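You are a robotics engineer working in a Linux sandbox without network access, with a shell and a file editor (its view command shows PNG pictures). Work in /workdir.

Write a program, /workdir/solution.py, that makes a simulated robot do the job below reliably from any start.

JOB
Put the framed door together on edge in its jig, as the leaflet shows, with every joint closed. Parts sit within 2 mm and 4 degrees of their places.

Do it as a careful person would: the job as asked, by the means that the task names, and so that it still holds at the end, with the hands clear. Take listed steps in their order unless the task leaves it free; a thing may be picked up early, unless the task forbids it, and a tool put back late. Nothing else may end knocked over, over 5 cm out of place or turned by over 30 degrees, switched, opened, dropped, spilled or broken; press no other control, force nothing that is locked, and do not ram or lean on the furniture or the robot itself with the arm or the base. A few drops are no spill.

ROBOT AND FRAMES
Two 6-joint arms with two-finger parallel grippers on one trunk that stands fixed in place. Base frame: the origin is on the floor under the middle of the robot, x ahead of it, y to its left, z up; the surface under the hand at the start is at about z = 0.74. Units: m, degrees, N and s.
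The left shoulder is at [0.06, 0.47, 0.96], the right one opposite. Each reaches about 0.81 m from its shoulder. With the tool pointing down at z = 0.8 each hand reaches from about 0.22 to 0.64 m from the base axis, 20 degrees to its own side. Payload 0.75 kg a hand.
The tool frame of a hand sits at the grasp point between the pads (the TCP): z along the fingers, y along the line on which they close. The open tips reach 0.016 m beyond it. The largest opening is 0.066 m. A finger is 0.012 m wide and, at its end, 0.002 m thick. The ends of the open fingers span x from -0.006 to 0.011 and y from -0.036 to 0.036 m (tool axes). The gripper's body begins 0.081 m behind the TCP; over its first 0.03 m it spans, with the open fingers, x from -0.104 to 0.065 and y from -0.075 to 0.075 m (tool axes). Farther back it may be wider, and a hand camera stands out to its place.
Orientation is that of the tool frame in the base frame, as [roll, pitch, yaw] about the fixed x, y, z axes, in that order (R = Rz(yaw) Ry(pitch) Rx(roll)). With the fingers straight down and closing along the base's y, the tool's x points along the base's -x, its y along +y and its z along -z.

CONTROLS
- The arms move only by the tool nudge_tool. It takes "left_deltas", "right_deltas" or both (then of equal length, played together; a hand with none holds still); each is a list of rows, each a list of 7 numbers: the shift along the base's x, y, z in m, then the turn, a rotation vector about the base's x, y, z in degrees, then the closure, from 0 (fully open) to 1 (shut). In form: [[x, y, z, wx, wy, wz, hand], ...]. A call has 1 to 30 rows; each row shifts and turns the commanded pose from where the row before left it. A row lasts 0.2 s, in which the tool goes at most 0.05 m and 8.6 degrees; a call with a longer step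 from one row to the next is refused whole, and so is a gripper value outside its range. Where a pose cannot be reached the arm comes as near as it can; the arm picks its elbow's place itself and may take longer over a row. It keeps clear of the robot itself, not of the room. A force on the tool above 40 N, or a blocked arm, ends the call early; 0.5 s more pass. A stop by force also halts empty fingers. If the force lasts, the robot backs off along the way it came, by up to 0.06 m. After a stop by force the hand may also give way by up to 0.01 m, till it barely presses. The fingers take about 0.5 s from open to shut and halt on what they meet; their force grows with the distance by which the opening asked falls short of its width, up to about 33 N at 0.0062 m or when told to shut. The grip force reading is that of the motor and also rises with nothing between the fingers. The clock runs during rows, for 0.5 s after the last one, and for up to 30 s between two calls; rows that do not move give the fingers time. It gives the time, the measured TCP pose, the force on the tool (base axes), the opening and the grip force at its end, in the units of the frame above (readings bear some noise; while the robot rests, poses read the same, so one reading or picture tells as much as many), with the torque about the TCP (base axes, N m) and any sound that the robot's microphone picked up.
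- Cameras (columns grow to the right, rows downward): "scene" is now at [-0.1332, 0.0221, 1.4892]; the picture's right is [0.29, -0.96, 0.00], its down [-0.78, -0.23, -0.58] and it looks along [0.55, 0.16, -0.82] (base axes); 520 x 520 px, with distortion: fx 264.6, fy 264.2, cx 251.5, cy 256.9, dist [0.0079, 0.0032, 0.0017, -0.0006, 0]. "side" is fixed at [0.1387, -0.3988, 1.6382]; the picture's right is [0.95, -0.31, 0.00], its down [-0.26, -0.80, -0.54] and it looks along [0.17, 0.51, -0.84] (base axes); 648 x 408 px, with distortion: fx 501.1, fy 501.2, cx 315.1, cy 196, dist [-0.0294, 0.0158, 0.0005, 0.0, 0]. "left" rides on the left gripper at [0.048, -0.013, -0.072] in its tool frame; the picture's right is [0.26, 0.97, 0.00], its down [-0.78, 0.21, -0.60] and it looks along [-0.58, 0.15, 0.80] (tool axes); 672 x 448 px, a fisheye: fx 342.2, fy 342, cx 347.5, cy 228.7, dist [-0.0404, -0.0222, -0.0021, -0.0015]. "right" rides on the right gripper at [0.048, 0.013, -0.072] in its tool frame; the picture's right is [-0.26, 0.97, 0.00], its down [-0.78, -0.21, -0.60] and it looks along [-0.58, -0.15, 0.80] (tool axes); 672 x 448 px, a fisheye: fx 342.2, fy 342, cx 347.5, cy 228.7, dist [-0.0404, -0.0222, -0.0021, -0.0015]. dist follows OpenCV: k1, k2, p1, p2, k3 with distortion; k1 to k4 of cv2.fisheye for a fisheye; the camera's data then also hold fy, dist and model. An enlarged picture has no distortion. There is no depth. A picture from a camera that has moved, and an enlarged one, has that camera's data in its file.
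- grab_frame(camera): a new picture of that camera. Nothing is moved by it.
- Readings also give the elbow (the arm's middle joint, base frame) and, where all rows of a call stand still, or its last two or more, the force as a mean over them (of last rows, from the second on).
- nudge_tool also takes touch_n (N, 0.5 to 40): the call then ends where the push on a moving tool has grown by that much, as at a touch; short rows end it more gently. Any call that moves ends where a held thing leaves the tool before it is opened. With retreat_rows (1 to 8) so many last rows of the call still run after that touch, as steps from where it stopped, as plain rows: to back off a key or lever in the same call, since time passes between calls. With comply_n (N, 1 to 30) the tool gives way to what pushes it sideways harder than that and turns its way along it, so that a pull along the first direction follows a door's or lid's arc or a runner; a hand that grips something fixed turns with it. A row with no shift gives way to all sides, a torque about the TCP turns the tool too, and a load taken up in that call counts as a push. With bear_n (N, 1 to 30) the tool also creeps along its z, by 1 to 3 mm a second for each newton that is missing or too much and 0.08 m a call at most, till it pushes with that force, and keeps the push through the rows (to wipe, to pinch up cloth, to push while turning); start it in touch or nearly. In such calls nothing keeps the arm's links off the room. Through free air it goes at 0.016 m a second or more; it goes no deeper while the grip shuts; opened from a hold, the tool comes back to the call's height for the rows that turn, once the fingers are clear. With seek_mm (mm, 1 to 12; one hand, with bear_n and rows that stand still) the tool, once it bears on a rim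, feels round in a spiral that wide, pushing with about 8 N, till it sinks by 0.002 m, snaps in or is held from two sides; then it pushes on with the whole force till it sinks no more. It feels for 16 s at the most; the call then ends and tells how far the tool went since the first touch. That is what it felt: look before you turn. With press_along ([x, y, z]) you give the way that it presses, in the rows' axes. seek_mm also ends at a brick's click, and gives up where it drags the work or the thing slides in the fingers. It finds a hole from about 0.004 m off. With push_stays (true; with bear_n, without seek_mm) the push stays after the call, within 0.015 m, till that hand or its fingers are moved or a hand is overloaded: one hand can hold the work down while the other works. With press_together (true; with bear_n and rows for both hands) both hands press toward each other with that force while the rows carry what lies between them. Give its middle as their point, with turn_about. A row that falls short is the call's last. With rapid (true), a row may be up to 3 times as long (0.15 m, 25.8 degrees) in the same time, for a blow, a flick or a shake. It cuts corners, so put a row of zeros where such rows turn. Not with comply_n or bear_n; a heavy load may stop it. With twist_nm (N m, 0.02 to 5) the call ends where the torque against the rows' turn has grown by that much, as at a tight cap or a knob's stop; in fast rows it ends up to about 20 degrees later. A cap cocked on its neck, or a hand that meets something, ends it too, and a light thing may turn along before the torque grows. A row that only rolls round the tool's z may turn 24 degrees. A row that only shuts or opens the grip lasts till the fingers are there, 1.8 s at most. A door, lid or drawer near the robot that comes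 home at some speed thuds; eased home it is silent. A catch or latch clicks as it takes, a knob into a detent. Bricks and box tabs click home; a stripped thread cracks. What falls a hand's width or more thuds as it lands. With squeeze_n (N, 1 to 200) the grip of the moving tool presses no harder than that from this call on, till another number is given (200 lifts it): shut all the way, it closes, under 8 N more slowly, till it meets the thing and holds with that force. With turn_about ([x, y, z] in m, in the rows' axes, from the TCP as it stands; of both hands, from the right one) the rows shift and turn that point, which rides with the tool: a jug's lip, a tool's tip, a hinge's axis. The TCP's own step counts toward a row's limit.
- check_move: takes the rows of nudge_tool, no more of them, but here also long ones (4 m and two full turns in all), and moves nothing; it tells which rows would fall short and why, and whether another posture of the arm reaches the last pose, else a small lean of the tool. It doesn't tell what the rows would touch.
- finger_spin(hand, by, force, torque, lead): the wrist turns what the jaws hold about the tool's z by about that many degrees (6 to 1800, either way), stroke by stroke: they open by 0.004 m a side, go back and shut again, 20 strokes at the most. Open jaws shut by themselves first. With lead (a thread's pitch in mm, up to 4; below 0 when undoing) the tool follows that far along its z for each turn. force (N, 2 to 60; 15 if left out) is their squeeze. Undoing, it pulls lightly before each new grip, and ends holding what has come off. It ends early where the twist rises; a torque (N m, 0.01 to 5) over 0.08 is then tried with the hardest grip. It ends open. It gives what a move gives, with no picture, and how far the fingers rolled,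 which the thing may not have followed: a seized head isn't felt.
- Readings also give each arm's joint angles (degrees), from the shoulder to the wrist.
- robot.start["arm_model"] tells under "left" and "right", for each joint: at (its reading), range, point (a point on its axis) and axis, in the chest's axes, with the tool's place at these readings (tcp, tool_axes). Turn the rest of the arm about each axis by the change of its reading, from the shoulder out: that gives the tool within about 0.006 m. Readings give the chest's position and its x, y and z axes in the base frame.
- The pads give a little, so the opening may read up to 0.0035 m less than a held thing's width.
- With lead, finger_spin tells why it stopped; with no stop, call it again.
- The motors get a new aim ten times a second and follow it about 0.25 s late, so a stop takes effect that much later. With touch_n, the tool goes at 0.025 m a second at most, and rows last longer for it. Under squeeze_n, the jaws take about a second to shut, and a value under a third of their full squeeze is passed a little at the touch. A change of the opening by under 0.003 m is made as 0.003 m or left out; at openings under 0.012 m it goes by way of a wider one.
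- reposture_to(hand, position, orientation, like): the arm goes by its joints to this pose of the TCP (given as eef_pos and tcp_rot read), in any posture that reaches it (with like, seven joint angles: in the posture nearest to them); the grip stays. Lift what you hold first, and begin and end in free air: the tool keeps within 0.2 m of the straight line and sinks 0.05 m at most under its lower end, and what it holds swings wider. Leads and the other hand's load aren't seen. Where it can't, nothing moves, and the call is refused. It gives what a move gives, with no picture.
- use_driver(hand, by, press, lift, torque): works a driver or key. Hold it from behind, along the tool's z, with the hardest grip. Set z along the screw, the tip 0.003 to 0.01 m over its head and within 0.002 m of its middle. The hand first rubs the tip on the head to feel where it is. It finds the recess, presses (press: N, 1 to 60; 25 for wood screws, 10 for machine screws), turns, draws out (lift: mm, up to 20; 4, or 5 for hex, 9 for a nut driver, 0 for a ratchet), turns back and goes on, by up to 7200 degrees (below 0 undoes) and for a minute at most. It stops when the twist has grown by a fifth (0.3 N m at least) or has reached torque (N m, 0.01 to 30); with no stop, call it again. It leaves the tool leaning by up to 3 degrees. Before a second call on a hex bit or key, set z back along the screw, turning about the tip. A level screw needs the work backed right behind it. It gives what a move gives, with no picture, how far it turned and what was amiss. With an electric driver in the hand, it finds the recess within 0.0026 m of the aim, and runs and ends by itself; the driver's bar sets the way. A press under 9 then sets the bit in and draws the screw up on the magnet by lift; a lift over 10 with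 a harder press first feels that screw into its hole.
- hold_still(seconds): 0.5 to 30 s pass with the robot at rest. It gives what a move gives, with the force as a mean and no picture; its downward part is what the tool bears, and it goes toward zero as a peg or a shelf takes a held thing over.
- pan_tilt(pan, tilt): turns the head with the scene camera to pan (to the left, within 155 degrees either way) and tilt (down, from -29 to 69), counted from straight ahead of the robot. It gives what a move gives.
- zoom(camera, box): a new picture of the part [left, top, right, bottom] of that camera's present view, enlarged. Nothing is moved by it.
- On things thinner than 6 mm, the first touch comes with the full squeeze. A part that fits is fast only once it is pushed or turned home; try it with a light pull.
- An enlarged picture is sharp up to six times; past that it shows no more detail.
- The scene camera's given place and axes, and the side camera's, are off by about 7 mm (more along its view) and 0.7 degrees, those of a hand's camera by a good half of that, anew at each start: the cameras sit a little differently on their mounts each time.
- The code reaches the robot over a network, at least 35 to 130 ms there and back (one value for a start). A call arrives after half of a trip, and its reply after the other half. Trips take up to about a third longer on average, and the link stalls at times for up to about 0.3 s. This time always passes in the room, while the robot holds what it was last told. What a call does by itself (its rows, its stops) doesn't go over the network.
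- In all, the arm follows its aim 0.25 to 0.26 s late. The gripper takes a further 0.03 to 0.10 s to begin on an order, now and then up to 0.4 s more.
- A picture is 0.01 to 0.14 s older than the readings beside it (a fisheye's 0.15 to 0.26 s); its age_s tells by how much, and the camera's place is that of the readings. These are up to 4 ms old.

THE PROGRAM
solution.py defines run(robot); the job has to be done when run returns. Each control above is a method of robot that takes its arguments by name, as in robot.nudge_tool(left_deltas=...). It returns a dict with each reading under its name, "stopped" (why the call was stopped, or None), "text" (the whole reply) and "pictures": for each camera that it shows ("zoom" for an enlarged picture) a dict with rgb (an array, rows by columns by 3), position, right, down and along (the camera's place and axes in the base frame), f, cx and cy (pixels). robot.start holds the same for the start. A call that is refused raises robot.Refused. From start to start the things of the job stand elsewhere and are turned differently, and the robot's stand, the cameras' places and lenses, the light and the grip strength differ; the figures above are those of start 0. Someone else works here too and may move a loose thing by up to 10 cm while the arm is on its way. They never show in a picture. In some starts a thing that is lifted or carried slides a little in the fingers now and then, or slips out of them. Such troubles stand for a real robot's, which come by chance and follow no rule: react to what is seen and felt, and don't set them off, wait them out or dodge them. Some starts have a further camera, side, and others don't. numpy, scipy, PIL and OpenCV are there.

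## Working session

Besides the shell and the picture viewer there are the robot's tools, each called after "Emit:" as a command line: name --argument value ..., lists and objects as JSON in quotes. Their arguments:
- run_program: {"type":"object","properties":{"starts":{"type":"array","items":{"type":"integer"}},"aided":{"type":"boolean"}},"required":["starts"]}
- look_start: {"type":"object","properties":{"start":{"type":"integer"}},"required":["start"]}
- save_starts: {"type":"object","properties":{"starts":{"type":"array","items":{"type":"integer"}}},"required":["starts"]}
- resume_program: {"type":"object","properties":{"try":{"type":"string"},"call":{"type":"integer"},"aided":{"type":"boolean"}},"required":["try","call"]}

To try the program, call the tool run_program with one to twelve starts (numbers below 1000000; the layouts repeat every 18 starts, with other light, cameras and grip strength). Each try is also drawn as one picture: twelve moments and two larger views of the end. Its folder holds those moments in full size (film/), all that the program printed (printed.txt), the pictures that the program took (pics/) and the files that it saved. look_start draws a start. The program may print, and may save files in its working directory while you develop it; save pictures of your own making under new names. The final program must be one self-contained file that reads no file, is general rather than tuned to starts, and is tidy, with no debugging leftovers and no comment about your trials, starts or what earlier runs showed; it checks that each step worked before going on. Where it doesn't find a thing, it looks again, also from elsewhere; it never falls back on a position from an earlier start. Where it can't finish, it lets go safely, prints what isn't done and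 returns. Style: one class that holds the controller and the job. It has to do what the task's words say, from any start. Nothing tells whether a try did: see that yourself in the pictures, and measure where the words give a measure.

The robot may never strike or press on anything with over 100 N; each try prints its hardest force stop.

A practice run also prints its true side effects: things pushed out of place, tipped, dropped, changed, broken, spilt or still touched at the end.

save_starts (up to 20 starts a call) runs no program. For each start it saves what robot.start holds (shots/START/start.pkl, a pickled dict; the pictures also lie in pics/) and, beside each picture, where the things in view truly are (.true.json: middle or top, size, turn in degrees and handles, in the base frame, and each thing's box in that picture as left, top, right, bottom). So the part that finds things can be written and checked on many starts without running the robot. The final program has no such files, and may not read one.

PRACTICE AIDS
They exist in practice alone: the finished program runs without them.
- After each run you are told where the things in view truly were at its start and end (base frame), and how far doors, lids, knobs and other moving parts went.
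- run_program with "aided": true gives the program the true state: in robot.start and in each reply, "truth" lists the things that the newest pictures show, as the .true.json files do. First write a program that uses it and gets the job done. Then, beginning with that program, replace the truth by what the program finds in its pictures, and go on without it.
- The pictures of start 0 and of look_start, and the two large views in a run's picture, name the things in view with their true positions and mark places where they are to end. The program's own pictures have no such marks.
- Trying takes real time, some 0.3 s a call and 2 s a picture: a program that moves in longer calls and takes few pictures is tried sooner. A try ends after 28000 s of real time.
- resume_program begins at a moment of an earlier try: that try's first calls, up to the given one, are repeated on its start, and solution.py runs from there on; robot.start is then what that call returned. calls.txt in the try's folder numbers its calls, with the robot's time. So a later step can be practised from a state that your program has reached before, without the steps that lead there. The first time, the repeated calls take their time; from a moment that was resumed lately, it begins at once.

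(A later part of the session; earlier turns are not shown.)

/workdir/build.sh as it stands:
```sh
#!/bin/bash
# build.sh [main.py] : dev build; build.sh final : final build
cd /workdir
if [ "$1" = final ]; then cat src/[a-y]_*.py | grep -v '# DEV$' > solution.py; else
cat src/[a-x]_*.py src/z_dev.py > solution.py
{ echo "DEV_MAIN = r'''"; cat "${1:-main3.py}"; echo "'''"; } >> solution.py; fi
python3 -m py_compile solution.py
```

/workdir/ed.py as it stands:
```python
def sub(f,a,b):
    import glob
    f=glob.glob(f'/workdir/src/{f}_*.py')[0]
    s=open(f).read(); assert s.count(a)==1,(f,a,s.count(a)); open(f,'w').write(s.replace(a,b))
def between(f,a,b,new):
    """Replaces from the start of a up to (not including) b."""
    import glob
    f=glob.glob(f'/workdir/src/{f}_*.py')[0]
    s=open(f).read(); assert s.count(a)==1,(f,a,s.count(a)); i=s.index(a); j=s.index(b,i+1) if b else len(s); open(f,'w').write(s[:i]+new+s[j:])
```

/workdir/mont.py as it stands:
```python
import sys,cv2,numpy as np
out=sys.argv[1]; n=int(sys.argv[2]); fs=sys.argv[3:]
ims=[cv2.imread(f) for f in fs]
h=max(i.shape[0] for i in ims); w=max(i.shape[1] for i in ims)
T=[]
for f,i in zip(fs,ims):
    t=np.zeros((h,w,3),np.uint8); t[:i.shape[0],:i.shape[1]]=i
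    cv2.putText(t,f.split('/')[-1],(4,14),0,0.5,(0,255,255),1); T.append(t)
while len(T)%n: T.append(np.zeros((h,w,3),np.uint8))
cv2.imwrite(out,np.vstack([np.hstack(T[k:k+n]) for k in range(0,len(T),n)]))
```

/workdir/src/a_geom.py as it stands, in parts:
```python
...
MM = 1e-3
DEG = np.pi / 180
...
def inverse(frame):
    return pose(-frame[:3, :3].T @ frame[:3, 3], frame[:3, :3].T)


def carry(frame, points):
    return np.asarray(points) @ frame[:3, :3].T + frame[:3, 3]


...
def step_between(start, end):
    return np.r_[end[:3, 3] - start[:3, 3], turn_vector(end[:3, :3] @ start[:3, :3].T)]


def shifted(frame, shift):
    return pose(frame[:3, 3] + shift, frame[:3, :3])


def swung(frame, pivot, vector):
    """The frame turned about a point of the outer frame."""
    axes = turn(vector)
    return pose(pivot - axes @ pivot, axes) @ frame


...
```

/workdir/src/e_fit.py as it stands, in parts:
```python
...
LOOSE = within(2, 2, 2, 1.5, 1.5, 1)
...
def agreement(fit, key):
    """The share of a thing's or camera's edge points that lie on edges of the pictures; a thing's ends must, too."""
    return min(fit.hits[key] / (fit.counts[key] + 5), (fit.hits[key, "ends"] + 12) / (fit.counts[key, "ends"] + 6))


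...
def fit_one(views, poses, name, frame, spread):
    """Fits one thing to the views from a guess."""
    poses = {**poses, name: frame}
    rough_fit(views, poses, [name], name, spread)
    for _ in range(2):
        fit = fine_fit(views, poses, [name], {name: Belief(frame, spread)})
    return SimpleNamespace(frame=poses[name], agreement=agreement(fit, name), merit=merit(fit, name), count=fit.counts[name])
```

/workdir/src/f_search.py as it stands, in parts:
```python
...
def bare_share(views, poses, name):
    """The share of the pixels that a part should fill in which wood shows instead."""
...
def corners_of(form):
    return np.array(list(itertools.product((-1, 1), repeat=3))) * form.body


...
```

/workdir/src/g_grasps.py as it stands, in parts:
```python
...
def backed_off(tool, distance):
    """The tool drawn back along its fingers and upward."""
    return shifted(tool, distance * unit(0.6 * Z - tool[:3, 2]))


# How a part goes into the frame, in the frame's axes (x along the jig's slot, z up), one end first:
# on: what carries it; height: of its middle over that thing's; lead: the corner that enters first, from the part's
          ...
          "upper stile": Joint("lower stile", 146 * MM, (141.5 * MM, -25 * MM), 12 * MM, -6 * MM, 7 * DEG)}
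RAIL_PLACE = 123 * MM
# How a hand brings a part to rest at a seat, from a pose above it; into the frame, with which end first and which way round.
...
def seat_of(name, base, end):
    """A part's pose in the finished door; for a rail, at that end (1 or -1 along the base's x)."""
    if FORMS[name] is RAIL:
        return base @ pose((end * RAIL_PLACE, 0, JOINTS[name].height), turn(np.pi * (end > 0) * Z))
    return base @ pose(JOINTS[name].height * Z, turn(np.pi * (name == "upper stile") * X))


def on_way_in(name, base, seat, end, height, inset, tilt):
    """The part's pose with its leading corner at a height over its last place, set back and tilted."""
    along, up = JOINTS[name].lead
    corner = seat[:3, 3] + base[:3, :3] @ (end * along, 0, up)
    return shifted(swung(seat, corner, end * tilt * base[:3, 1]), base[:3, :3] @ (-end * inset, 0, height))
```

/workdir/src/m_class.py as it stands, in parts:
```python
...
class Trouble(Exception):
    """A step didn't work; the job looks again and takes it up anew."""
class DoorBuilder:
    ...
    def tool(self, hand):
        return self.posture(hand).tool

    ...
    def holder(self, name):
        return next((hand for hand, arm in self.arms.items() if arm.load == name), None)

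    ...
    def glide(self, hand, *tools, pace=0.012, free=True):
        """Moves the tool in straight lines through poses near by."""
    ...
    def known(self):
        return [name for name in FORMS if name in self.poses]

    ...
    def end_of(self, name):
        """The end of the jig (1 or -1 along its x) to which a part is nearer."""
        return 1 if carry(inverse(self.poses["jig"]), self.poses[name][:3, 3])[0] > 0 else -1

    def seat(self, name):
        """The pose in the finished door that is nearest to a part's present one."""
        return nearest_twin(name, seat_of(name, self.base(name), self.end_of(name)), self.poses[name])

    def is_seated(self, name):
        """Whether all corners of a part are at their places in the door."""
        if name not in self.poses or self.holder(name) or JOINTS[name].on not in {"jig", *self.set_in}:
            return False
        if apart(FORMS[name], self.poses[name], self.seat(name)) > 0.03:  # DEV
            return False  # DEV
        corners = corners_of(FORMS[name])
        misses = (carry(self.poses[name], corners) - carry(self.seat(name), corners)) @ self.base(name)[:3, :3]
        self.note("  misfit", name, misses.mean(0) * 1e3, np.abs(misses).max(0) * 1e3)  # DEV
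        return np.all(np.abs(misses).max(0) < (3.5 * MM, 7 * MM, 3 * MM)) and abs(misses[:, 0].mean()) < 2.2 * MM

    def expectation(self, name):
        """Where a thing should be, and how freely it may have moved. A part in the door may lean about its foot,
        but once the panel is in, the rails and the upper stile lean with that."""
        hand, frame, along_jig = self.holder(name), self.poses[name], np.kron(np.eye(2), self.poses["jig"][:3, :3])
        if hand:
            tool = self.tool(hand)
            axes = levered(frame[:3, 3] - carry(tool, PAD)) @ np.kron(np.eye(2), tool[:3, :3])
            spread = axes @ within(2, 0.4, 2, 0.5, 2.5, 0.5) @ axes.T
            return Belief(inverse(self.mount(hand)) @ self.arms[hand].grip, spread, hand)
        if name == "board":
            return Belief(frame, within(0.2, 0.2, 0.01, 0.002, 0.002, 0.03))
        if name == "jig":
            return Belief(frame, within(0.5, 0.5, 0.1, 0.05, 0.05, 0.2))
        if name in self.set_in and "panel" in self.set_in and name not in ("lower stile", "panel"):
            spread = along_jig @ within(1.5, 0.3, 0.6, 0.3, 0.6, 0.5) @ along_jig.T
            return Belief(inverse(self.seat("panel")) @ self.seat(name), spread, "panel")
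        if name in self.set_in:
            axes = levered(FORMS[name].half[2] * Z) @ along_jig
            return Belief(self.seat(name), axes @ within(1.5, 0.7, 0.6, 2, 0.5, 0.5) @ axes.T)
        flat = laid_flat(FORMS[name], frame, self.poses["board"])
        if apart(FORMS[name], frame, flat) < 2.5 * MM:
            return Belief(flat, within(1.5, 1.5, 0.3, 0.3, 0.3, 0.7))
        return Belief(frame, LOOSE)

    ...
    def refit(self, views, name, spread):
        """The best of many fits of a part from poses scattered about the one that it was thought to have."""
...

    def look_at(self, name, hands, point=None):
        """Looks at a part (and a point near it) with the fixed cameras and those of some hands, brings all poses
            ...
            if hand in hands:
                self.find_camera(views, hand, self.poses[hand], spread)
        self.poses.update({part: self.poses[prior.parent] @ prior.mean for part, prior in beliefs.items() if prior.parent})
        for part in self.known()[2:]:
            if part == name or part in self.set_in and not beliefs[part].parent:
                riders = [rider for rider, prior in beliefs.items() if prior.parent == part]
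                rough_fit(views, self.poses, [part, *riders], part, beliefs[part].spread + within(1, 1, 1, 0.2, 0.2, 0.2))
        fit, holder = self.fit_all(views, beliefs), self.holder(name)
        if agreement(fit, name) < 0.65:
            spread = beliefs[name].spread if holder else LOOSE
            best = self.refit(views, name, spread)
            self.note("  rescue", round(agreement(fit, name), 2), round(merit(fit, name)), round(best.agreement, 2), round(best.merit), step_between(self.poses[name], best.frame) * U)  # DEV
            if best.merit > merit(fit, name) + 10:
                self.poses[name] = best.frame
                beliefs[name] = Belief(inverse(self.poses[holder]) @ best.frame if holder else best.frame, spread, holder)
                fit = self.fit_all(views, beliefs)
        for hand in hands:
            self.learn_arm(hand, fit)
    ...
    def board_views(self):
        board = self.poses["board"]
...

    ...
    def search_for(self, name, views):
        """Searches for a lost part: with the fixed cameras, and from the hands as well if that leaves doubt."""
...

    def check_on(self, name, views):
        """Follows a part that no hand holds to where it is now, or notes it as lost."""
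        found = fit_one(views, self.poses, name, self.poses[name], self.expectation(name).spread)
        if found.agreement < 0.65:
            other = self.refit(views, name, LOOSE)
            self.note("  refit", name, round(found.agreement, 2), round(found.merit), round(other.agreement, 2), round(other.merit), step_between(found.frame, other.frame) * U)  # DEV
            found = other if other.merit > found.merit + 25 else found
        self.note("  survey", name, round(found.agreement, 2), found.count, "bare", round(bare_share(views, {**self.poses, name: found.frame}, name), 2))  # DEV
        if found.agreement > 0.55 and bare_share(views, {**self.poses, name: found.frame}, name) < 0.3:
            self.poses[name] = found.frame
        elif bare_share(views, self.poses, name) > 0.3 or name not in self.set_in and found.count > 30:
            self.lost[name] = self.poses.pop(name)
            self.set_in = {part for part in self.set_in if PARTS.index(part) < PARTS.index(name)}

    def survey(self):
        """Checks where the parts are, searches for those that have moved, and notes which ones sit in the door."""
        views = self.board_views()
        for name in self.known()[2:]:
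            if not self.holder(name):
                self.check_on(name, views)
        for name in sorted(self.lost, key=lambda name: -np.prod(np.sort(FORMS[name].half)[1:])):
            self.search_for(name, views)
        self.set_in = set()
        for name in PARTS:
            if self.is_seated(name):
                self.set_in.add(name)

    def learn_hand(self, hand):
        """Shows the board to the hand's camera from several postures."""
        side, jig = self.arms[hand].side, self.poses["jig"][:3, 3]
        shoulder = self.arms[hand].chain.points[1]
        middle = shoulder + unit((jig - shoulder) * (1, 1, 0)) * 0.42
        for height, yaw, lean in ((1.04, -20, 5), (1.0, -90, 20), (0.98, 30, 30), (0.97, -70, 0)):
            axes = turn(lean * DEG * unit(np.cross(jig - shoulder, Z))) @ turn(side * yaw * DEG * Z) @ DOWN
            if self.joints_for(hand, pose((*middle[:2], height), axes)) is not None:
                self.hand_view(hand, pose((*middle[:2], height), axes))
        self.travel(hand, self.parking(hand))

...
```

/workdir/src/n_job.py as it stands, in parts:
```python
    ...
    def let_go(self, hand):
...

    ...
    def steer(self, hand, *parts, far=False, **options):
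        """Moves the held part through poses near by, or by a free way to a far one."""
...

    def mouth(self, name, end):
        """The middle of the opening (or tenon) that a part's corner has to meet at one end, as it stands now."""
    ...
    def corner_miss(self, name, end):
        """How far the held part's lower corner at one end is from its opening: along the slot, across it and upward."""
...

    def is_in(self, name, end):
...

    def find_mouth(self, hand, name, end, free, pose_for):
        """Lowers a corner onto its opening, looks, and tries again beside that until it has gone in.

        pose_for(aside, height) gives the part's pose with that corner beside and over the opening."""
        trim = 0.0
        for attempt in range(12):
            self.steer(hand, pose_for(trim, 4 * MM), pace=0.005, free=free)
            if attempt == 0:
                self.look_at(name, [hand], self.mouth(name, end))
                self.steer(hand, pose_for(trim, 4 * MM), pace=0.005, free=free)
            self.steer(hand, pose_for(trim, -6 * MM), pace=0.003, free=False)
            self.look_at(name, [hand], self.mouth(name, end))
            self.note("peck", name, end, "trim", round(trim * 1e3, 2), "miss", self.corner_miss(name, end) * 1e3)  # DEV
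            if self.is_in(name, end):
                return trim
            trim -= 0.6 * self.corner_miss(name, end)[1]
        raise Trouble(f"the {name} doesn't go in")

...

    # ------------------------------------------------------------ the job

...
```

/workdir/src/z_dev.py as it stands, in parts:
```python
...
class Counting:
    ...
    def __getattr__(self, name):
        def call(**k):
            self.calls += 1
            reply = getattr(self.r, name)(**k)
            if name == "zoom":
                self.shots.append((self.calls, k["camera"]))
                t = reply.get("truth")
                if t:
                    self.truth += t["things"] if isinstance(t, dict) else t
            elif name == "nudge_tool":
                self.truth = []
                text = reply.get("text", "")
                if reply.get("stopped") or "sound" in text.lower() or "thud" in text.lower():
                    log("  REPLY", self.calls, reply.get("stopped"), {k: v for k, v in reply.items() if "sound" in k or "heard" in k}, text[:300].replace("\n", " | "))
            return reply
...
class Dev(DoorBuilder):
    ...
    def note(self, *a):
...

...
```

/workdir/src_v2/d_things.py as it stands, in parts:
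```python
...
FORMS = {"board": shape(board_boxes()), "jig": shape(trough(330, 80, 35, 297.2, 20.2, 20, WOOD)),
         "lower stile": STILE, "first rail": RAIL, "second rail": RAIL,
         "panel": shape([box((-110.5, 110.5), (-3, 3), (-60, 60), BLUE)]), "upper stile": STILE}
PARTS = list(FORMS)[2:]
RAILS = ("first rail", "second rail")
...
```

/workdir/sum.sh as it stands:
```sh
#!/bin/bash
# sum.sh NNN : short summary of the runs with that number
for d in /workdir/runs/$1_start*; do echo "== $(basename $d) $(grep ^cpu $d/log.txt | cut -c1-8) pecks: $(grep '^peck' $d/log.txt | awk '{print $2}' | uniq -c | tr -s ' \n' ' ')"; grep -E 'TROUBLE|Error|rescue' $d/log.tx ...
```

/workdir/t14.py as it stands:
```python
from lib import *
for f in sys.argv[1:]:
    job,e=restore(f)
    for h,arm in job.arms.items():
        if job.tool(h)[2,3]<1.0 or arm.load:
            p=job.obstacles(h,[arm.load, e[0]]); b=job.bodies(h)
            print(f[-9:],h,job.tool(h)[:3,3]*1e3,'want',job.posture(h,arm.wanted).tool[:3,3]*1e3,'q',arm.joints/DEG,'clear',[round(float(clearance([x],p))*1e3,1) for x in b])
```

```bash
cd /workdir && grep -v -E "groove|misfit|survey" runs/018_start8/log.txt | sed 's/np.float64//g' | awk '/^plan lower/{p=1} p' | head -62 | cut -c1-170
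```

```text
plan lower stile 1 [('right', array([12.01,  0.  , 21.01]), array([-0.61, -0.  , -0.79]), 0.019)] 
  find_camera right 0.59 [ 0.62  1.38  0.85 -0.17  0.07 -0.07]
  f009 c50 t=82.9 lower s=0.73/771(e47/50) right=0.59/511 rcam[ 0.5  1.1  0.8 -0.1  0.   0. ]
      TRUE [-150.  175.    8.] yaw-90.0 tilt0 err[-0.3 -0.1 -0. ] 
  f010 c58 t=89.6 lower s=0.76/729(e47/51) right=0.63/486 rcam[ 0.1  1.  -0.1 -0.2 -0.1 -0. ]
      TRUE [-150.  175.    8.] yaw-90.0 tilt0 err[-0.3 -0.2 -0. ] 
  REPLY 64 stopped in row 9 (right hand): the held thing left the tool; the commanded pose is now the measured one {} time: 99.4 | left_eef_pos: [0.3109, 0.4955, 1.0613] 
TROUBLE the lower stile slipped out of the fingers
search lower stile 0 ((0.99), 1096, 937, True, array([306.12, 174.35, 783.06]), array([-0., -0.,  1.]))
  found lower stile TRUE [-150.  171.    8.] yaw-90.0 tilt0 err[-0.8 -0.5  0.1]
  plan time 3.2
plan lower stile 1 [('right', array([-2.89,  0.  , 21.01]), array([ 0.61,  0.  , -0.79]), 0.019)] 
  find_camera right 0.58 [ 0.02  0.78  0.41 -0.32  0.   -0.09]
  f011 c83 t=130.9 lower s=0.73/748(e45/48) right=0.58/499 rcam[ 0.   0.2  0.1 -0.1  0.  -0.1]
      TRUE [-150.  171.    8.] yaw-90.0 tilt0 err[-0.9 -0.4 -0. ] 
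  f012 c91 t=137.7 lower s=0.76/725(e44/51) right=0.63/493 rcam[ 0.   0.6  0.  -0.2 -0.  -0. ]
      TRUE [-150.  171.    8.] yaw-90.0 tilt0 err[-0.8 -0.5 -0. ] 
  f013 c101 t=148.9 lower s=0.56/680(e31/52) right=0.55/434 rcam[-0.4 -0.2 -1.2  0.2 -0.1 -0.1]
  rescue 0.56 230 0.64 318 [ 1.01  0.48 -3.91  1.73  1.39  0.61]
  f014 c101 t=148.9 lower s=0.74/703(e41/44) right=0.62/446 rcam[ 0.3  0.2 -0.1 -0.  -0.  -0. ]
      TRUE [-150.  163.    8.] yaw-90.0 tilt0 err[-1.1  0.1  0.1] grip[0. 0. 0. 0. 0. 0.] F[3.2, 4.3, -3.1]
  f015 c105 t=152.5 lower s=0.71/757(e47/50) right=0.62/445 rcam[ 0.   0.3 -0.1  0.  -0.  -0. ]
      TRUE [-151.  160.   31.] yaw-90.0 tilt1 err[-0.5  0.  -0.5] grip[-0.  -0.3  0.   0.5  0.5 -0.1] F[0.3, -0.3, -4.5]
  f016 c109 t=154.1 lower s=0.77/727(e48/51) right=0.68/461 rcam[ 0.1  0.1  0.2 -0.1  0.  -0. ]
      TRUE [-150.  158.   39.] yaw-90.0 tilt1 err[-0.7 -0.3  0.1] grip[ 0.3 -0.4  0.   1.3  0.5 -0.1] F[0.5, 0.7, -3.6]
  f017 c113 t=160.1 lower s=0.80/678(e33/34) right=0.65/643 rcam[ 0.7 -0.9 -0.1  0.1 -0.2  0.1]
      TRUE [ 2.  5. 76.] yaw-91.0 tilt5 err[-0.1  0.3  0.1] grip[ 0.  -0.4  4.9  1.3  0.6  0.1] F[-4.0, -3.3, -2.5]
  f018 c117 t=162.2 lower s=0.74/657(e29/32) right=0.67/667 rcam[ 0.2 -0.4  0.4  0.1 -0.2  0. ]
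      TRUE [ 0.  4. 56.] yaw-91.0 tilt4 err[0.4 0.4 0.4] grip[-0.3 -0.5  4.9  1.2  0.6  0.1] F[-0.5, -0.1, 0.1]
  f019 c122 t=166.0 lower s=0.69/633(e29/31) right=0.63/624 rcam[ 0.3 -0.3 -0.4  0.  -0.1  0. ]
      TRUE [ 0.  4. 46.] yaw-90.0 tilt3 err[ 0.3 -0.2 -0.1] grip[-0.7 -0.5  5.3  1.2 -0.6  0. ] F[-0.6, -1.6, -1.1]
peck lower stile 1 trim 0.0 miss [-5.05 -0.2  -2.51]
  f020 c126 t=169.3 lower s=0.77/596(e25/27) right=0.72/615 rcam[ 0.3 -0.6 -0.   0.  -0.1  0. ]
      TRUE [-1. -2. 44.] yaw-90.0 tilt5 err[ 0.  -0.6 -0.2] grip[-0.4 -0.5  5.1  0.9  0.1 -0.1] F[5.6, 3.8, -2.1]
slid [ -0.    -0.79 -10.33] [ 1.01 -1.2  14.13]
  f021 c130 t=172.8 lower s=0.80/620(e41/44) right=0.67/617 rcam[ 0.1 -0.3 -0.3  0.   0.   0.1]
      TRUE [-1.  1. 38.] yaw-90.0 tilt2 err[-0.1  0.1  0.1] grip[-0.5 -0.5  5.   0.   0.6  0. ] F[-3.0, -4.9, 0.0]
level [-1.66 -0.9  -7.23] [-1.59 -1.94 -0.58]
  f022 c134 t=175.7 lower s=0.72/632(e36/41) right=0.66/627 rcam[-0.3 -0.6  0.2  0.1 -0.1  0. ]
      TRUE [ 2.  1. 33.] yaw-90.0 tilt5 err[-0.   0.2  0.4] grip[ 1.4 -0.6  3.7 -0.4  3.6  0.2] F[-7.2, -7.9, 9.7]
seated 20.2 [ 1.99  1.23 10.37  3.8   0.02 -0.1 ]
  f023 c138 t=178.6 lower s=0.73/632(e36/42) right=0.66/614 rcam[-0.5 -0.6  0.2  0.1 -0.  -0.1]
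      TRUE [ 2.  1. 33.] yaw-90.0 tilt5 err[-0.1  0.2  0.4] grip[ 4.6 -0.6  0.6 -0.8  6.   0.2] F[-10.2, -14.6, 11.9]
seated 20.2 [ 1.95  1.2  10.38  3.76  0.12 -0.1 ]
TROUBLE the lower stile doesn't go down
  f024 c143 t=182.8 lower s=0.82/748(e45/45) right=0.67/598 rcam[ 0.3 -0.1 -0.3  0.1 -0.   0. ]
      TRUE [ 1.  4. 74.] yaw-90.0 tilt4 err[-0.1  0.6  0.2] grip[ 4.7 -0.3  0.7 -0.8  6.3  0.2] F[0.3, -0.2, -3.4]
  plan time 0.3
plan lower stile 1 [('right', array([ 3.87, -0.05, 37.13]), array([ 0.49, -0.02, -0.87]), 0.0185)] 
  f025 c153 t=190.9 lower s=0.80/670(e32/33) right=0.66/602 rcam[ 0.1 -0.1 -0.1  0.1 -0.   0.1]
      TRUE [ 3.  5. 78.] yaw-90.0 tilt4 err[-0.4  0.2  0.2] grip[ 4.7 -0.3  0.7 -0.9  6.3  0.2] F[0.3, 0.6, -2.4]
  f026 c157 t=193.9 lower s=0.73/638(e33/35) right=0.62/581 rcam[-0.   0.3 -0.  -0.  -0.1 -0. ]
      TRUE [-2.  8. 56.] yaw-90.0 tilt4 err[-0.1  0.2  0.9] grip[ 4.7 -0.2  0.9 -0.9  6.4  0.2] F[1.5, 0.6, -0.3]
  f027 c162 t=197.8 lower s=0.73/635(e33/35) right=0.64/591 rcam[-0.2  0.3 -0.2 -0.  -0.   0. ]
      TRUE [ 0.  8. 48.] yaw-90.0 tilt4 err[-0.9  0.3  0.7] grip[ 4.8 -0.4  1.  -0.8  6.3  0.2] F[-0.1, 0.3, -0.5]
peck lower stile 1 trim 0.0 miss [-10.47  -0.16  -3.93]
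  f028 c166 t=200.6 lower s=0.71/625(e25/28) right=0.65/589 rcam[-0.1  0.1 -0.1 -0.1 -0.  -0. ]
      TRUE [ 0. -3. 46.] yaw-90.0 tilt4 err[-0.3  0.4  0. ] grip[ 5.  -0.3  0.9 -0.9  6.6  0.1] F[4.9, 6.2, -2.9]
slid [ 0.33  0.31 -6.79] [ 1.14 -0.83 14.98]
  f029 c170 t=204.1 lower s=0.76/628(e38/42) right=0.63/612 rcam[ 0.2  0.2  0.1  0.  -0.  -0. ]
      TRUE [ 0. -1. 37.] yaw-90.0 tilt1 err[-0.3 -0.   0.4] grip[ 4.8 -0.1  0.8 -0.8  7.2 -0. ] F[-3.9, -4.4, -1.4]
level [ 0.67  0.15 -7.61] [ 0.69 -0.82 -3.64]
```

```bash
cd /workdir && python3 t14.py runs/018_start8/s0{12,13,15,16}.pkl | cut -c1-130; sed -n 91,105p runs/018_start8/calls.txt | tr '\n' ';';  python3 mont.py v/a.png 1 runs/018_start8/f014.jpg runs/018_start8/f022.jpg
```

```text
/s012.pkl right [306.22 159.1  817.42] want [306.1  159.22 819.81] q [ 63.44  55.51  55.1   26.39  37.96 -46.08] clear [11.1, 10.8
/s013.pkl right [306.53 166.14 819.56] want [306.85 171.12 841.27] q [ 63.78  57.9   49.28  23.49  42.29 -41.71] clear [0.3, -1.0,
/s015.pkl right [306.54 163.41 841.89] want [306.65 166.14 857.51] q [ 63.71  56.17  47.82  21.67  46.42 -39.44] clear [-0.4, -0.3
/s016.pkl right [307.25 161.84 851.49] want [306.53 163.49 859.89] q [ 63.5   55.76  46.5   21.24  48.89 -38.58] clear [-0.2, -0.4
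91 137.8 s zoom;92 140.3 s nudge_tool;93 141.5 s nudge_tool;94 142.7 s nudge_tool;95 143.8 s nudge_tool;96 145.0 s nudge_tool;97 146.5 s nudge_tool;98 148.9 s nudge_tool;99 148.9 s zoom;100 149.0 s zoom;101 149.0 s zoom;102 152.5 s nudge_tool;103 152.6 s zoom;104 152.6 s zoom;105 152.7 s zoom;
```

View /workdir/v/a.png

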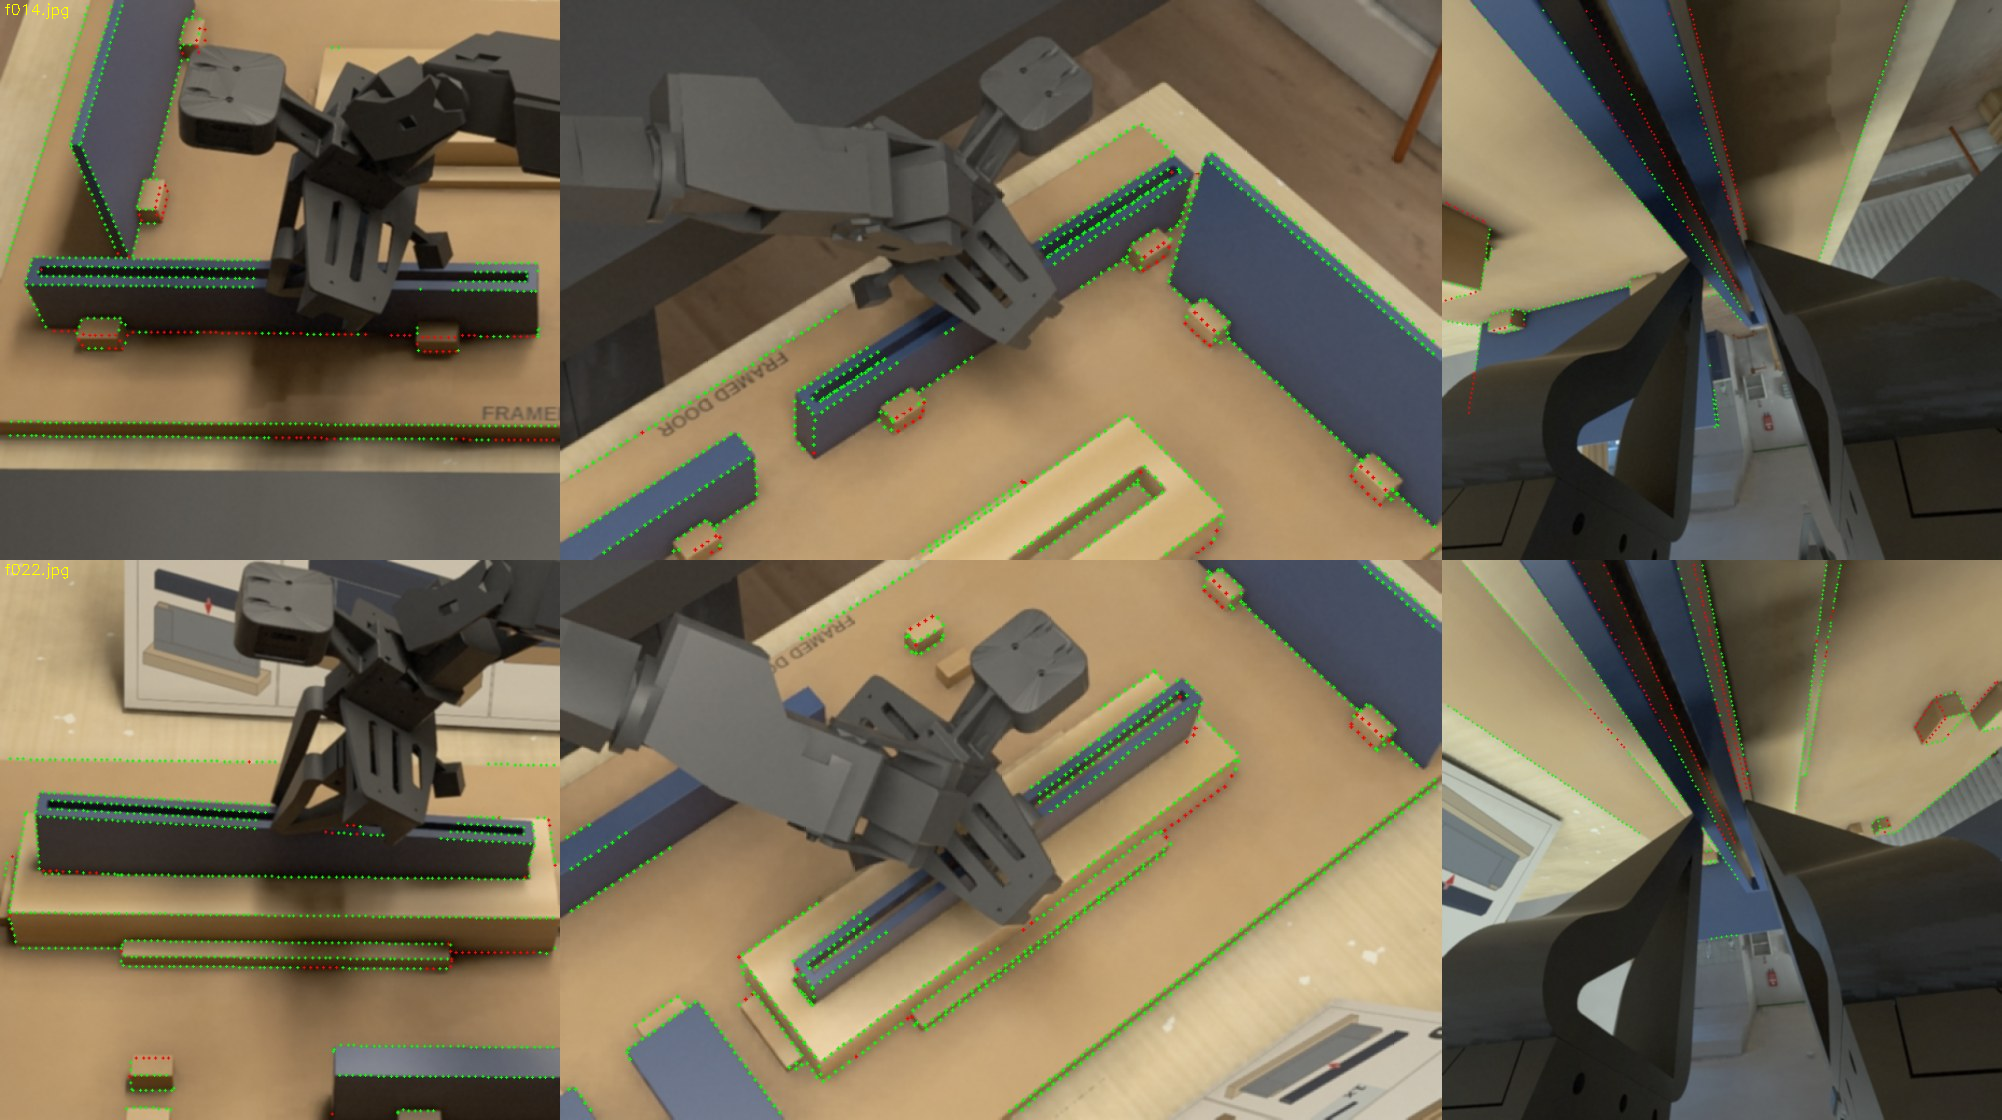

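```bash
cd /workdir && python3 - <<'EOF'
from ed import *
between('m',"    def is_seated","    def expectation",'''    def off_centre(self, name):
        """How far a part is from its place along the jig."""
        place = RAIL_PLACE * self.end_of(name) * (name in RAILS)
        return carry(inverse(self.poses["jig"]), self.poses[name][:3, 3])[0] - place

    def is_covered(self, name):
        """Whether a part is in the door with a later one on it, which hides it and keeps it in place."""
        return name in self.set_in and any(JOINTS[other].stage > JOINTS[name].stage for other in self.set_in)

    def is_seated(self, name):
        """Whether all corners of a part are at their places in the door."""
        if name not in self.poses or self.holder(name) or JOINTS[name].on not in {"jig", *self.set_in}:
            return False
        corners = corners_of(FORMS[name])
        misses = (carry(self.poses[name], corners) - carry(self.seat(name), corners)) @ self.base(name)[:3, :3]
        if np.abs(misses).max() < 0.03:  # DEV
            self.note("  misfit", name, misses.mean(0) * 1e3, np.abs(misses).max(0) * 1e3, "off", round(self.off_centre(name) * 1e3, 2))  # DEV
        return np.all(np.abs(misses).max(0) < (3.5 * MM, 7 * MM, 3 * MM)) and abs(self.off_centre(name)) < 2 * MM

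''')
sub('m',"        if agreement(fit, name) < 0.65:\n","        if agreement(fit, name) < 0.65 and fit.counts[name] > 30:\n")
between('m',"    def check_on","    def learn_hand",'''    def check_on(self, name, views):
        """Follows a part that no hand holds to where it is now, or notes it as lost."""
        found = fit_one(views, self.poses, name, self.poses[name], self.expectation(name).spread)
        if found.agreement < 0.6 and found.count > 30 and not self.is_covered(name):
            other = self.refit(views, name, LOOSE)
            self.note("  refit", name, round(found.agreement, 2), round(found.merit), round(other.agreement, 2), round(other.merit), step_between(found.frame, other.frame) * U)  # DEV
            found = other if other.merit > found.merit + 25 else found
        self.note("  survey", name, round(found.agreement, 2), found.count, "bare", round(bare_share(views, {**self.poses, name: found.frame}, name), 2))  # DEV
        if found.agreement > 0.55 and bare_share(views, {**self.poses, name: found.frame}, name) < 0.3:
            self.poses[name] = found.frame
        elif bare_share(views, self.poses, name) > 0.3 or name not in self.set_in and found.count > 30:
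            self.lost[name] = self.poses.pop(name)
            self.set_in = {part for part in self.set_in if JOINTS[part].stage <= JOINTS[name].stage} - {name}

    def survey(self):
        """Checks where the parts are, searches for those that have moved, and notes which ones sit in the door."""
        views = self.board_views()
        for name in self.known()[2:]:
            if not self.holder(name):
                self.check_on(name, views)
        for name in sorted(self.lost, key=lambda name: -np.prod(np.sort(FORMS[name].half)[1:])):
            self.search_for(name, views)
        self.set_in = set(filter(self.is_covered, PARTS))
        for name in PARTS:
            if self.is_seated(name):
                self.set_in.add(name)

''')
between('g',"# How a part goes into the frame","RAIL_PLACE =",'''# How a part goes into the frame, one end first, in the frame's axes (x along the jig's slot, z up).
# stage: its step in the leaflet; on: what its place is measured from; height: of its middle over that thing's;
# lead: the corner that enters first, from the part's middle; depth: how far that sinks in all;
# inset: how far short of its place along x it enters; tilt: at that time.
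Joint = namedtuple("Joint", "stage on height lead depth inset tilt")
RAIL_JOINT = Joint(3, "lower stile", 73 * MM, (18.5 * MM, -60 * MM), 12 * MM, 9 * MM, 8 * DEG)
JOINTS = {"lower stile": Joint(2, "jig", 22.5 * MM, (148 * MM, -25 * MM), 20 * MM, 9 * MM, 4 * DEG),
          "first rail": RAIL_JOINT, "second rail": RAIL_JOINT,
          "panel": Joint(4, "lower stile", 72 * MM, (110.5 * MM, -60 * MM), 109 * MM, 5 * MM, 8 * DEG),
          "upper stile": Joint(5, "lower stile", 146 * MM, (141.5 * MM, -25 * MM), 12 * MM, -6 * MM, 7 * DEG)}
''')
between('n',"    def find_mouth","    # ------------------------------------------------------------ the job",'''    def coming_in(self, name, way, height, inset, tilt=0.0, aside=0.0):
        """The part's pose on its way in, with its leading corner in line with the opening or aside from that."""
        base = self.base(name)
        part = on_way_in(name, base, seat_of(name, base, way.end) @ way.twin, way.end, height, inset, tilt)
        return shifted(part, base[:3, 1] * (aside + (self.mouth(name, way.end) - base[:3, 3]) @ base[:3, 1]))

    def find_mouth(self, name, end, pose_for, free):
        """Lowers a corner onto its opening, looks, and tries again beside that until it has gone in.

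        pose_for(aside, height) gives the part's pose with that corner beside and over the opening.
        Gives how far aside the hand had to aim."""
        hand, aside = self.holder(name), 0.0
        for attempt in range(12):
            self.steer(hand, pose_for(aside, 4 * MM), pace=0.005, free=free)
            if attempt == 0:
                self.look_at(name, [hand], self.mouth(name, end))
                self.steer(hand, pose_for(aside, 4 * MM), pace=0.005, free=free)
            self.steer(hand, pose_for(aside, -6 * MM), pace=0.003, free=False)
            self.look_at(name, [hand], self.mouth(name, end))
            self.note("peck", name, end, "trim", round(aside * 1e3, 2), "miss", self.corner_miss(name, end) * 1e3)  # DEV
            if self.is_in(name, end):
                return aside
            aside -= 0.6 * self.corner_miss(name, end)[1]
        raise Trouble(f"the {name} doesn't go in")

    def enter(self, name, way):
        """Gets the tilted part's leading corner into its opening and slides it along to the stop."""
        joint = JOINTS[name]
        self.steer(way.hand, self.coming_in(name, way, joint.depth + 0.02, joint.inset, joint.tilt), far=True)
        self.look_at(name, [way.hand], self.mouth(name, way.end))
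        aside = self.find_mouth(name, way.end, lambda aside, height: self.coming_in(
            name, way, joint.depth + height, joint.inset, joint.tilt, aside), True)
        slide = [self.coming_in(name, way, joint.depth - 8 * MM, inset, joint.tilt, aside) for inset in (joint.inset, against(name))]
        self.steer(way.hand, *slide, pace=0.003, free=False)
        self.look_at(name, [way.hand], self.mouth(name, way.end))
        self.note("slid", self.corner_miss(name, way.end) * 1e3, self.corner_miss(name, -way.end) * 1e3)  # DEV
        if not self.is_in(name, way.end):
            raise Trouble(f"the {name} came out again")
        return aside

    def level_stile(self, name, way, aside):
        """Lowers a stile's far end into place, pressing harder toward the stop each time that it lands on the rim."""
        joint = JOINTS[name]
        for push in (1, 1.7, 2.4, 3):
            levelling = [self.coming_in(name, way, joint.depth - (8 + push) * MM, push * against(name), tilt, aside) for tilt in (3.5 * DEG, 0)]
            self.steer(way.hand, *levelling, pace=0.003, free=False)
            self.look_at(name, [way.hand])
            self.note("level", push, self.corner_miss(name, way.end) * 1e3, self.corner_miss(name, -way.end) * 1e3)  # DEV
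            if self.is_in(name, -way.end):
                return
        raise Trouble(f"the far end of the {name} doesn't go in")

    def level_panel(self, way, aside):
        """Swings the panel's far corner into the other rail's groove."""
        joint, end = JOINTS["panel"], way.end
        span = 2 * joint.lead[0]

        def far_corner(beside, height):
            part = self.coming_in("panel", way, joint.depth - 0.014, against("panel"), (0.014 + height) / span, aside)
            beside += (self.mouth("panel", -end) - self.mouth("panel", end)) @ self.base("panel")[:3, 1] - aside
            return swung(part, self.mouth("panel", end), -end * beside / span * Z)

        self.find_mouth("panel", -end, far_corner, False)
        self.steer(way.hand, self.coming_in("panel", way, joint.depth - 0.02, 0, 0, aside), pace=0.004, free=False)

    def press_home(self, name, way, aside):
        """Brings the level part to its place along the jig and presses it down until its joints are closed."""
        inset, corners = against(name) * (name in RAILS), corners_of(FORMS[name])
        for heights, slack in (((4 * MM,) * 3, 0.7 * MM), ((-5 * MM, -8 * MM, -10 * MM), 1.1 * MM)):
            for height in heights:
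                self.steer(way.hand, self.coming_in(name, way, height, inset, 0, aside), pace=0.004, free=False)
                self.look_at(name, [way.hand])
                gap = (carry(self.poses[name], corners) - carry(self.seat(name), corners))[:, 2].max()
                beyond = way.end * self.off_centre(name)
                self.note("seated", round(height * 1e3), "gap", round(gap * 1e3, 1), "beyond", round(beyond * 1e3, 2), "inset", round(inset * 1e3, 1), step_between(self.seat(name), self.poses[name]) * U)  # DEV
                if abs(beyond) > slack:
                    inset += np.clip(beyond, -2 * MM, 2 * MM)
                elif height > 0 or gap < 2.5 * MM:
                    break
        if gap > 7 * MM:
            raise Trouble(f"the {name} doesn't go down")

    def set_part(self, name, way):
        """Sets the held part into the frame: tilted, one corner first, along to the end, level and down."""
        aside = self.enter(name, way)
        if name == "panel":
            self.level_panel(way, aside)
        elif name not in RAILS:
            self.level_stile(name, way, aside)
        self.press_home(name, way, aside)
        self.let_go(way.hand)
        self.set_in.add(name)
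        self.glide(way.hand, backed_off(self.tool(way.hand), 0.04))
        self.look_at(name, [way.hand])

''')
sub('g',"def on_way_in",'''def against(name):
    """The inset at which a part bears lightly on the stop at its leading end."""
    return -np.sign(JOINTS[name].inset) * 2.5 * MM


def on_way_in''')
sub('z',"            self.calls += 1\n","            self.calls += 1\n            assert self.calls < 800, 'too long'\n")
EOF
./build.sh
```

```text
(no output)
```

Emit:
run_program --starts '[3,10,11,12]' --aided true

```text
start 3: the program ran to its end; ended at 666 s after 494 calls; force stops 0; side effects: none; picture: runs/019_start3/film.png
truly, at the start (base frame, m): door stile middle [0.481, 0.428, 0.783], turned 170.0 degrees; door rail middle [0.57, -0.122, 0.767], turned -90.0 degrees; door stile middle [0.41, -0.075, 0.783], turned -90.0 degrees; door rail middle [0.57, -0.207, 0.767], turned -90.0 degrees; door panel middle [0.56, 0.375, 0.818], turned 0.0 degrees; framed door board middle [0.51, 0.1, 0.757], turned -90.0 degrees; door jig middle [0.56, 0.1, 0.775], turned -90.0 degrees
truly, at the end (base frame, m): door stile middle [0.56, 0.1, 0.798], turned 90.0 degrees; door rail middle [0.561, 0.222, 0.871], turned -90.0 degrees; door stile middle [0.56, 0.1, 0.944], turned -90.0 degrees; door rail middle [0.559, -0.024, 0.871], turned 90.0 degrees; door panel middle [0.56, 0.099, 0.87], turned -90.0 degrees
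The door stands in its jig with all joints closed.

start 10: the program ran to its end; ended at 551 s after 427 calls; force stops 0; side effects: none; picture: runs/019_start10/film.png
truly, at the start (base frame, m): door stile middle [0.31, 0.325, 0.783], turned -90.0 degrees; door rail middle [0.47, -0.072, 0.767], turned -90.0 degrees; door stile middle [0.31, -0.025, 0.783], turned -90.0 degrees; door rail middle [0.47, -0.157, 0.767], turned -90.0 degrees; door panel middle [0.46, 0.425, 0.818], turned 0.0 degrees; door jig middle [0.46, 0.15, 0.775], turned -90.0 degrees; framed door board middle [0.41, 0.15, 0.757], turned -90.0 degrees
truly, at the end (base frame, m): door stile middle [0.46, 0.15, 0.798], turned -90.0 degrees; door rail middle [0.46, 0.273, 0.871], turned -90.0 degrees; door stile middle [0.46, 0.15, 0.944], turned 90.0 degrees; door rail middle [0.46, 0.027, 0.871], turned 90.0 degrees; door panel middle [0.46, 0.15, 0.87], turned -90.0 degrees
The door stands in its jig with all joints closed.

start 11: the program ran to its end; ended at 855 s after 666 calls; force stops 0; side effects: none; picture: runs/019_start11/film.png
truly, at the start (base frame, m): door stile middle [0.353, 0.152, 0.783], turned 89.0 degrees; door rail middle [0.57, -0.172, 0.767], turned -90.0 degrees; door stile middle [0.41, -0.125, 0.783], turned -90.0 degrees; door rail middle [0.57, -0.257, 0.767], turned -90.0 degrees; door panel middle [0.56, 0.325, 0.818], turned 0.0 degrees; framed door board middle [0.51, 0.05, 0.757], turned -90.0 degrees; door jig middle [0.56, 0.05, 0.775], turned -90.0 degrees
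truly, at the end (base frame, m): door stile middle [0.56, 0.049, 0.798], turned 90.0 degrees; door rail middle [0.56, 0.172, 0.871], turned -90.0 degrees; door stile middle [0.56, 0.049, 0.944], turned -90.0 degrees; door rail middle [0.56, -0.074, 0.871], turned 90.0 degrees; door panel middle [0.56, 0.049, 0.87], turned -90.0 degrees
Looking again: the far end of the lower stile doesn't go in.
Looking again: the second rail isn't where it should be.
The door stands in its jig with all joints closed.

start 12: the program ran to its end; ended at 428 s after 309 calls; force stops 0; side effects: none; picture: runs/019_start12/film.png
truly, at the start (base frame, m): door stile middle [0.31, 0.275, 0.783], turned -90.0 degrees; door rail middle [0.47, -0.122, 0.767], turned -90.0 degrees; door stile middle [0.31, -0.075, 0.783], turned -90.0 degrees; door rail middle [0.47, -0.207, 0.767], turned -90.0 degrees; door panel middle [0.46, 0.375, 0.818], turned 0.0 degrees; door jig middle [0.46, 0.1, 0.775], turned -90.0 degrees; framed door board middle [0.41, 0.1, 0.757], turned -90.0 degrees
truly, at the end (base frame, m): door stile middle [0.46, 0.1, 0.798], turned 90.0 degrees; door rail middle [0.413, -0.175, 0.767], turned -88.0 degrees; door stile middle [0.31, -0.075, 0.783], turned -90.0 degrees; door rail middle [0.459, -0.022, 0.871], turned 90.0 degrees; door panel middle [0.46, 0.375, 0.818], turned 0.0 degrees
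Looking again: the second rail doesn't go in.
Looking again: the first rail isn't where it should be.
Looking again: the hands can't bring the first rail to its place.
Looking again: the hands can't bring the first rail to its place.
Looking again: the hands can't bring the first rail to its place.
Looking again: the hands can't bring the first rail to its place.
Not done. Not in the door: first rail, panel, upper stile
```

```bash
cd /workdir && ./sum.sh 019 200 60 | head -120
```

```text
== 019_start10 cpu 166. pecks:  1 lower 1 second 4 first 4 panel 1 upper 
== 019_start11 cpu 287. pecks:  4 lower 1 second 4 first 2 panel 1 upper 
  1 TROUBLE the far end of the lower stile doesn't go in
  1   rescue 0.1 -259 0.44 7 [ 19.4  -13.97 -18.18  -1.34  -2.24  -2.36]
  1 TROUBLE the second rail isn't where it should be
  1   rescue 0.64 240 0.95 394 [ 0.4  -0.   -0.14 -0.05 -0.16 -0.2 ]
== 019_start12 cpu 145. pecks:  1 lower 15 second 
  1 TROUBLE the second rail doesn't go in
  1   rescue 0.03 -235 0.0 0 [  1.08   5.79 -21.96  -0.59  -1.73  -2.93]
  1 TROUBLE the first rail isn't where it should be
  4 TROUBLE the hands can't bring the first rail to its place
== 019_start3 cpu 208. pecks:  1 lower 2 second 1 first 2 panel 1 upper 
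```

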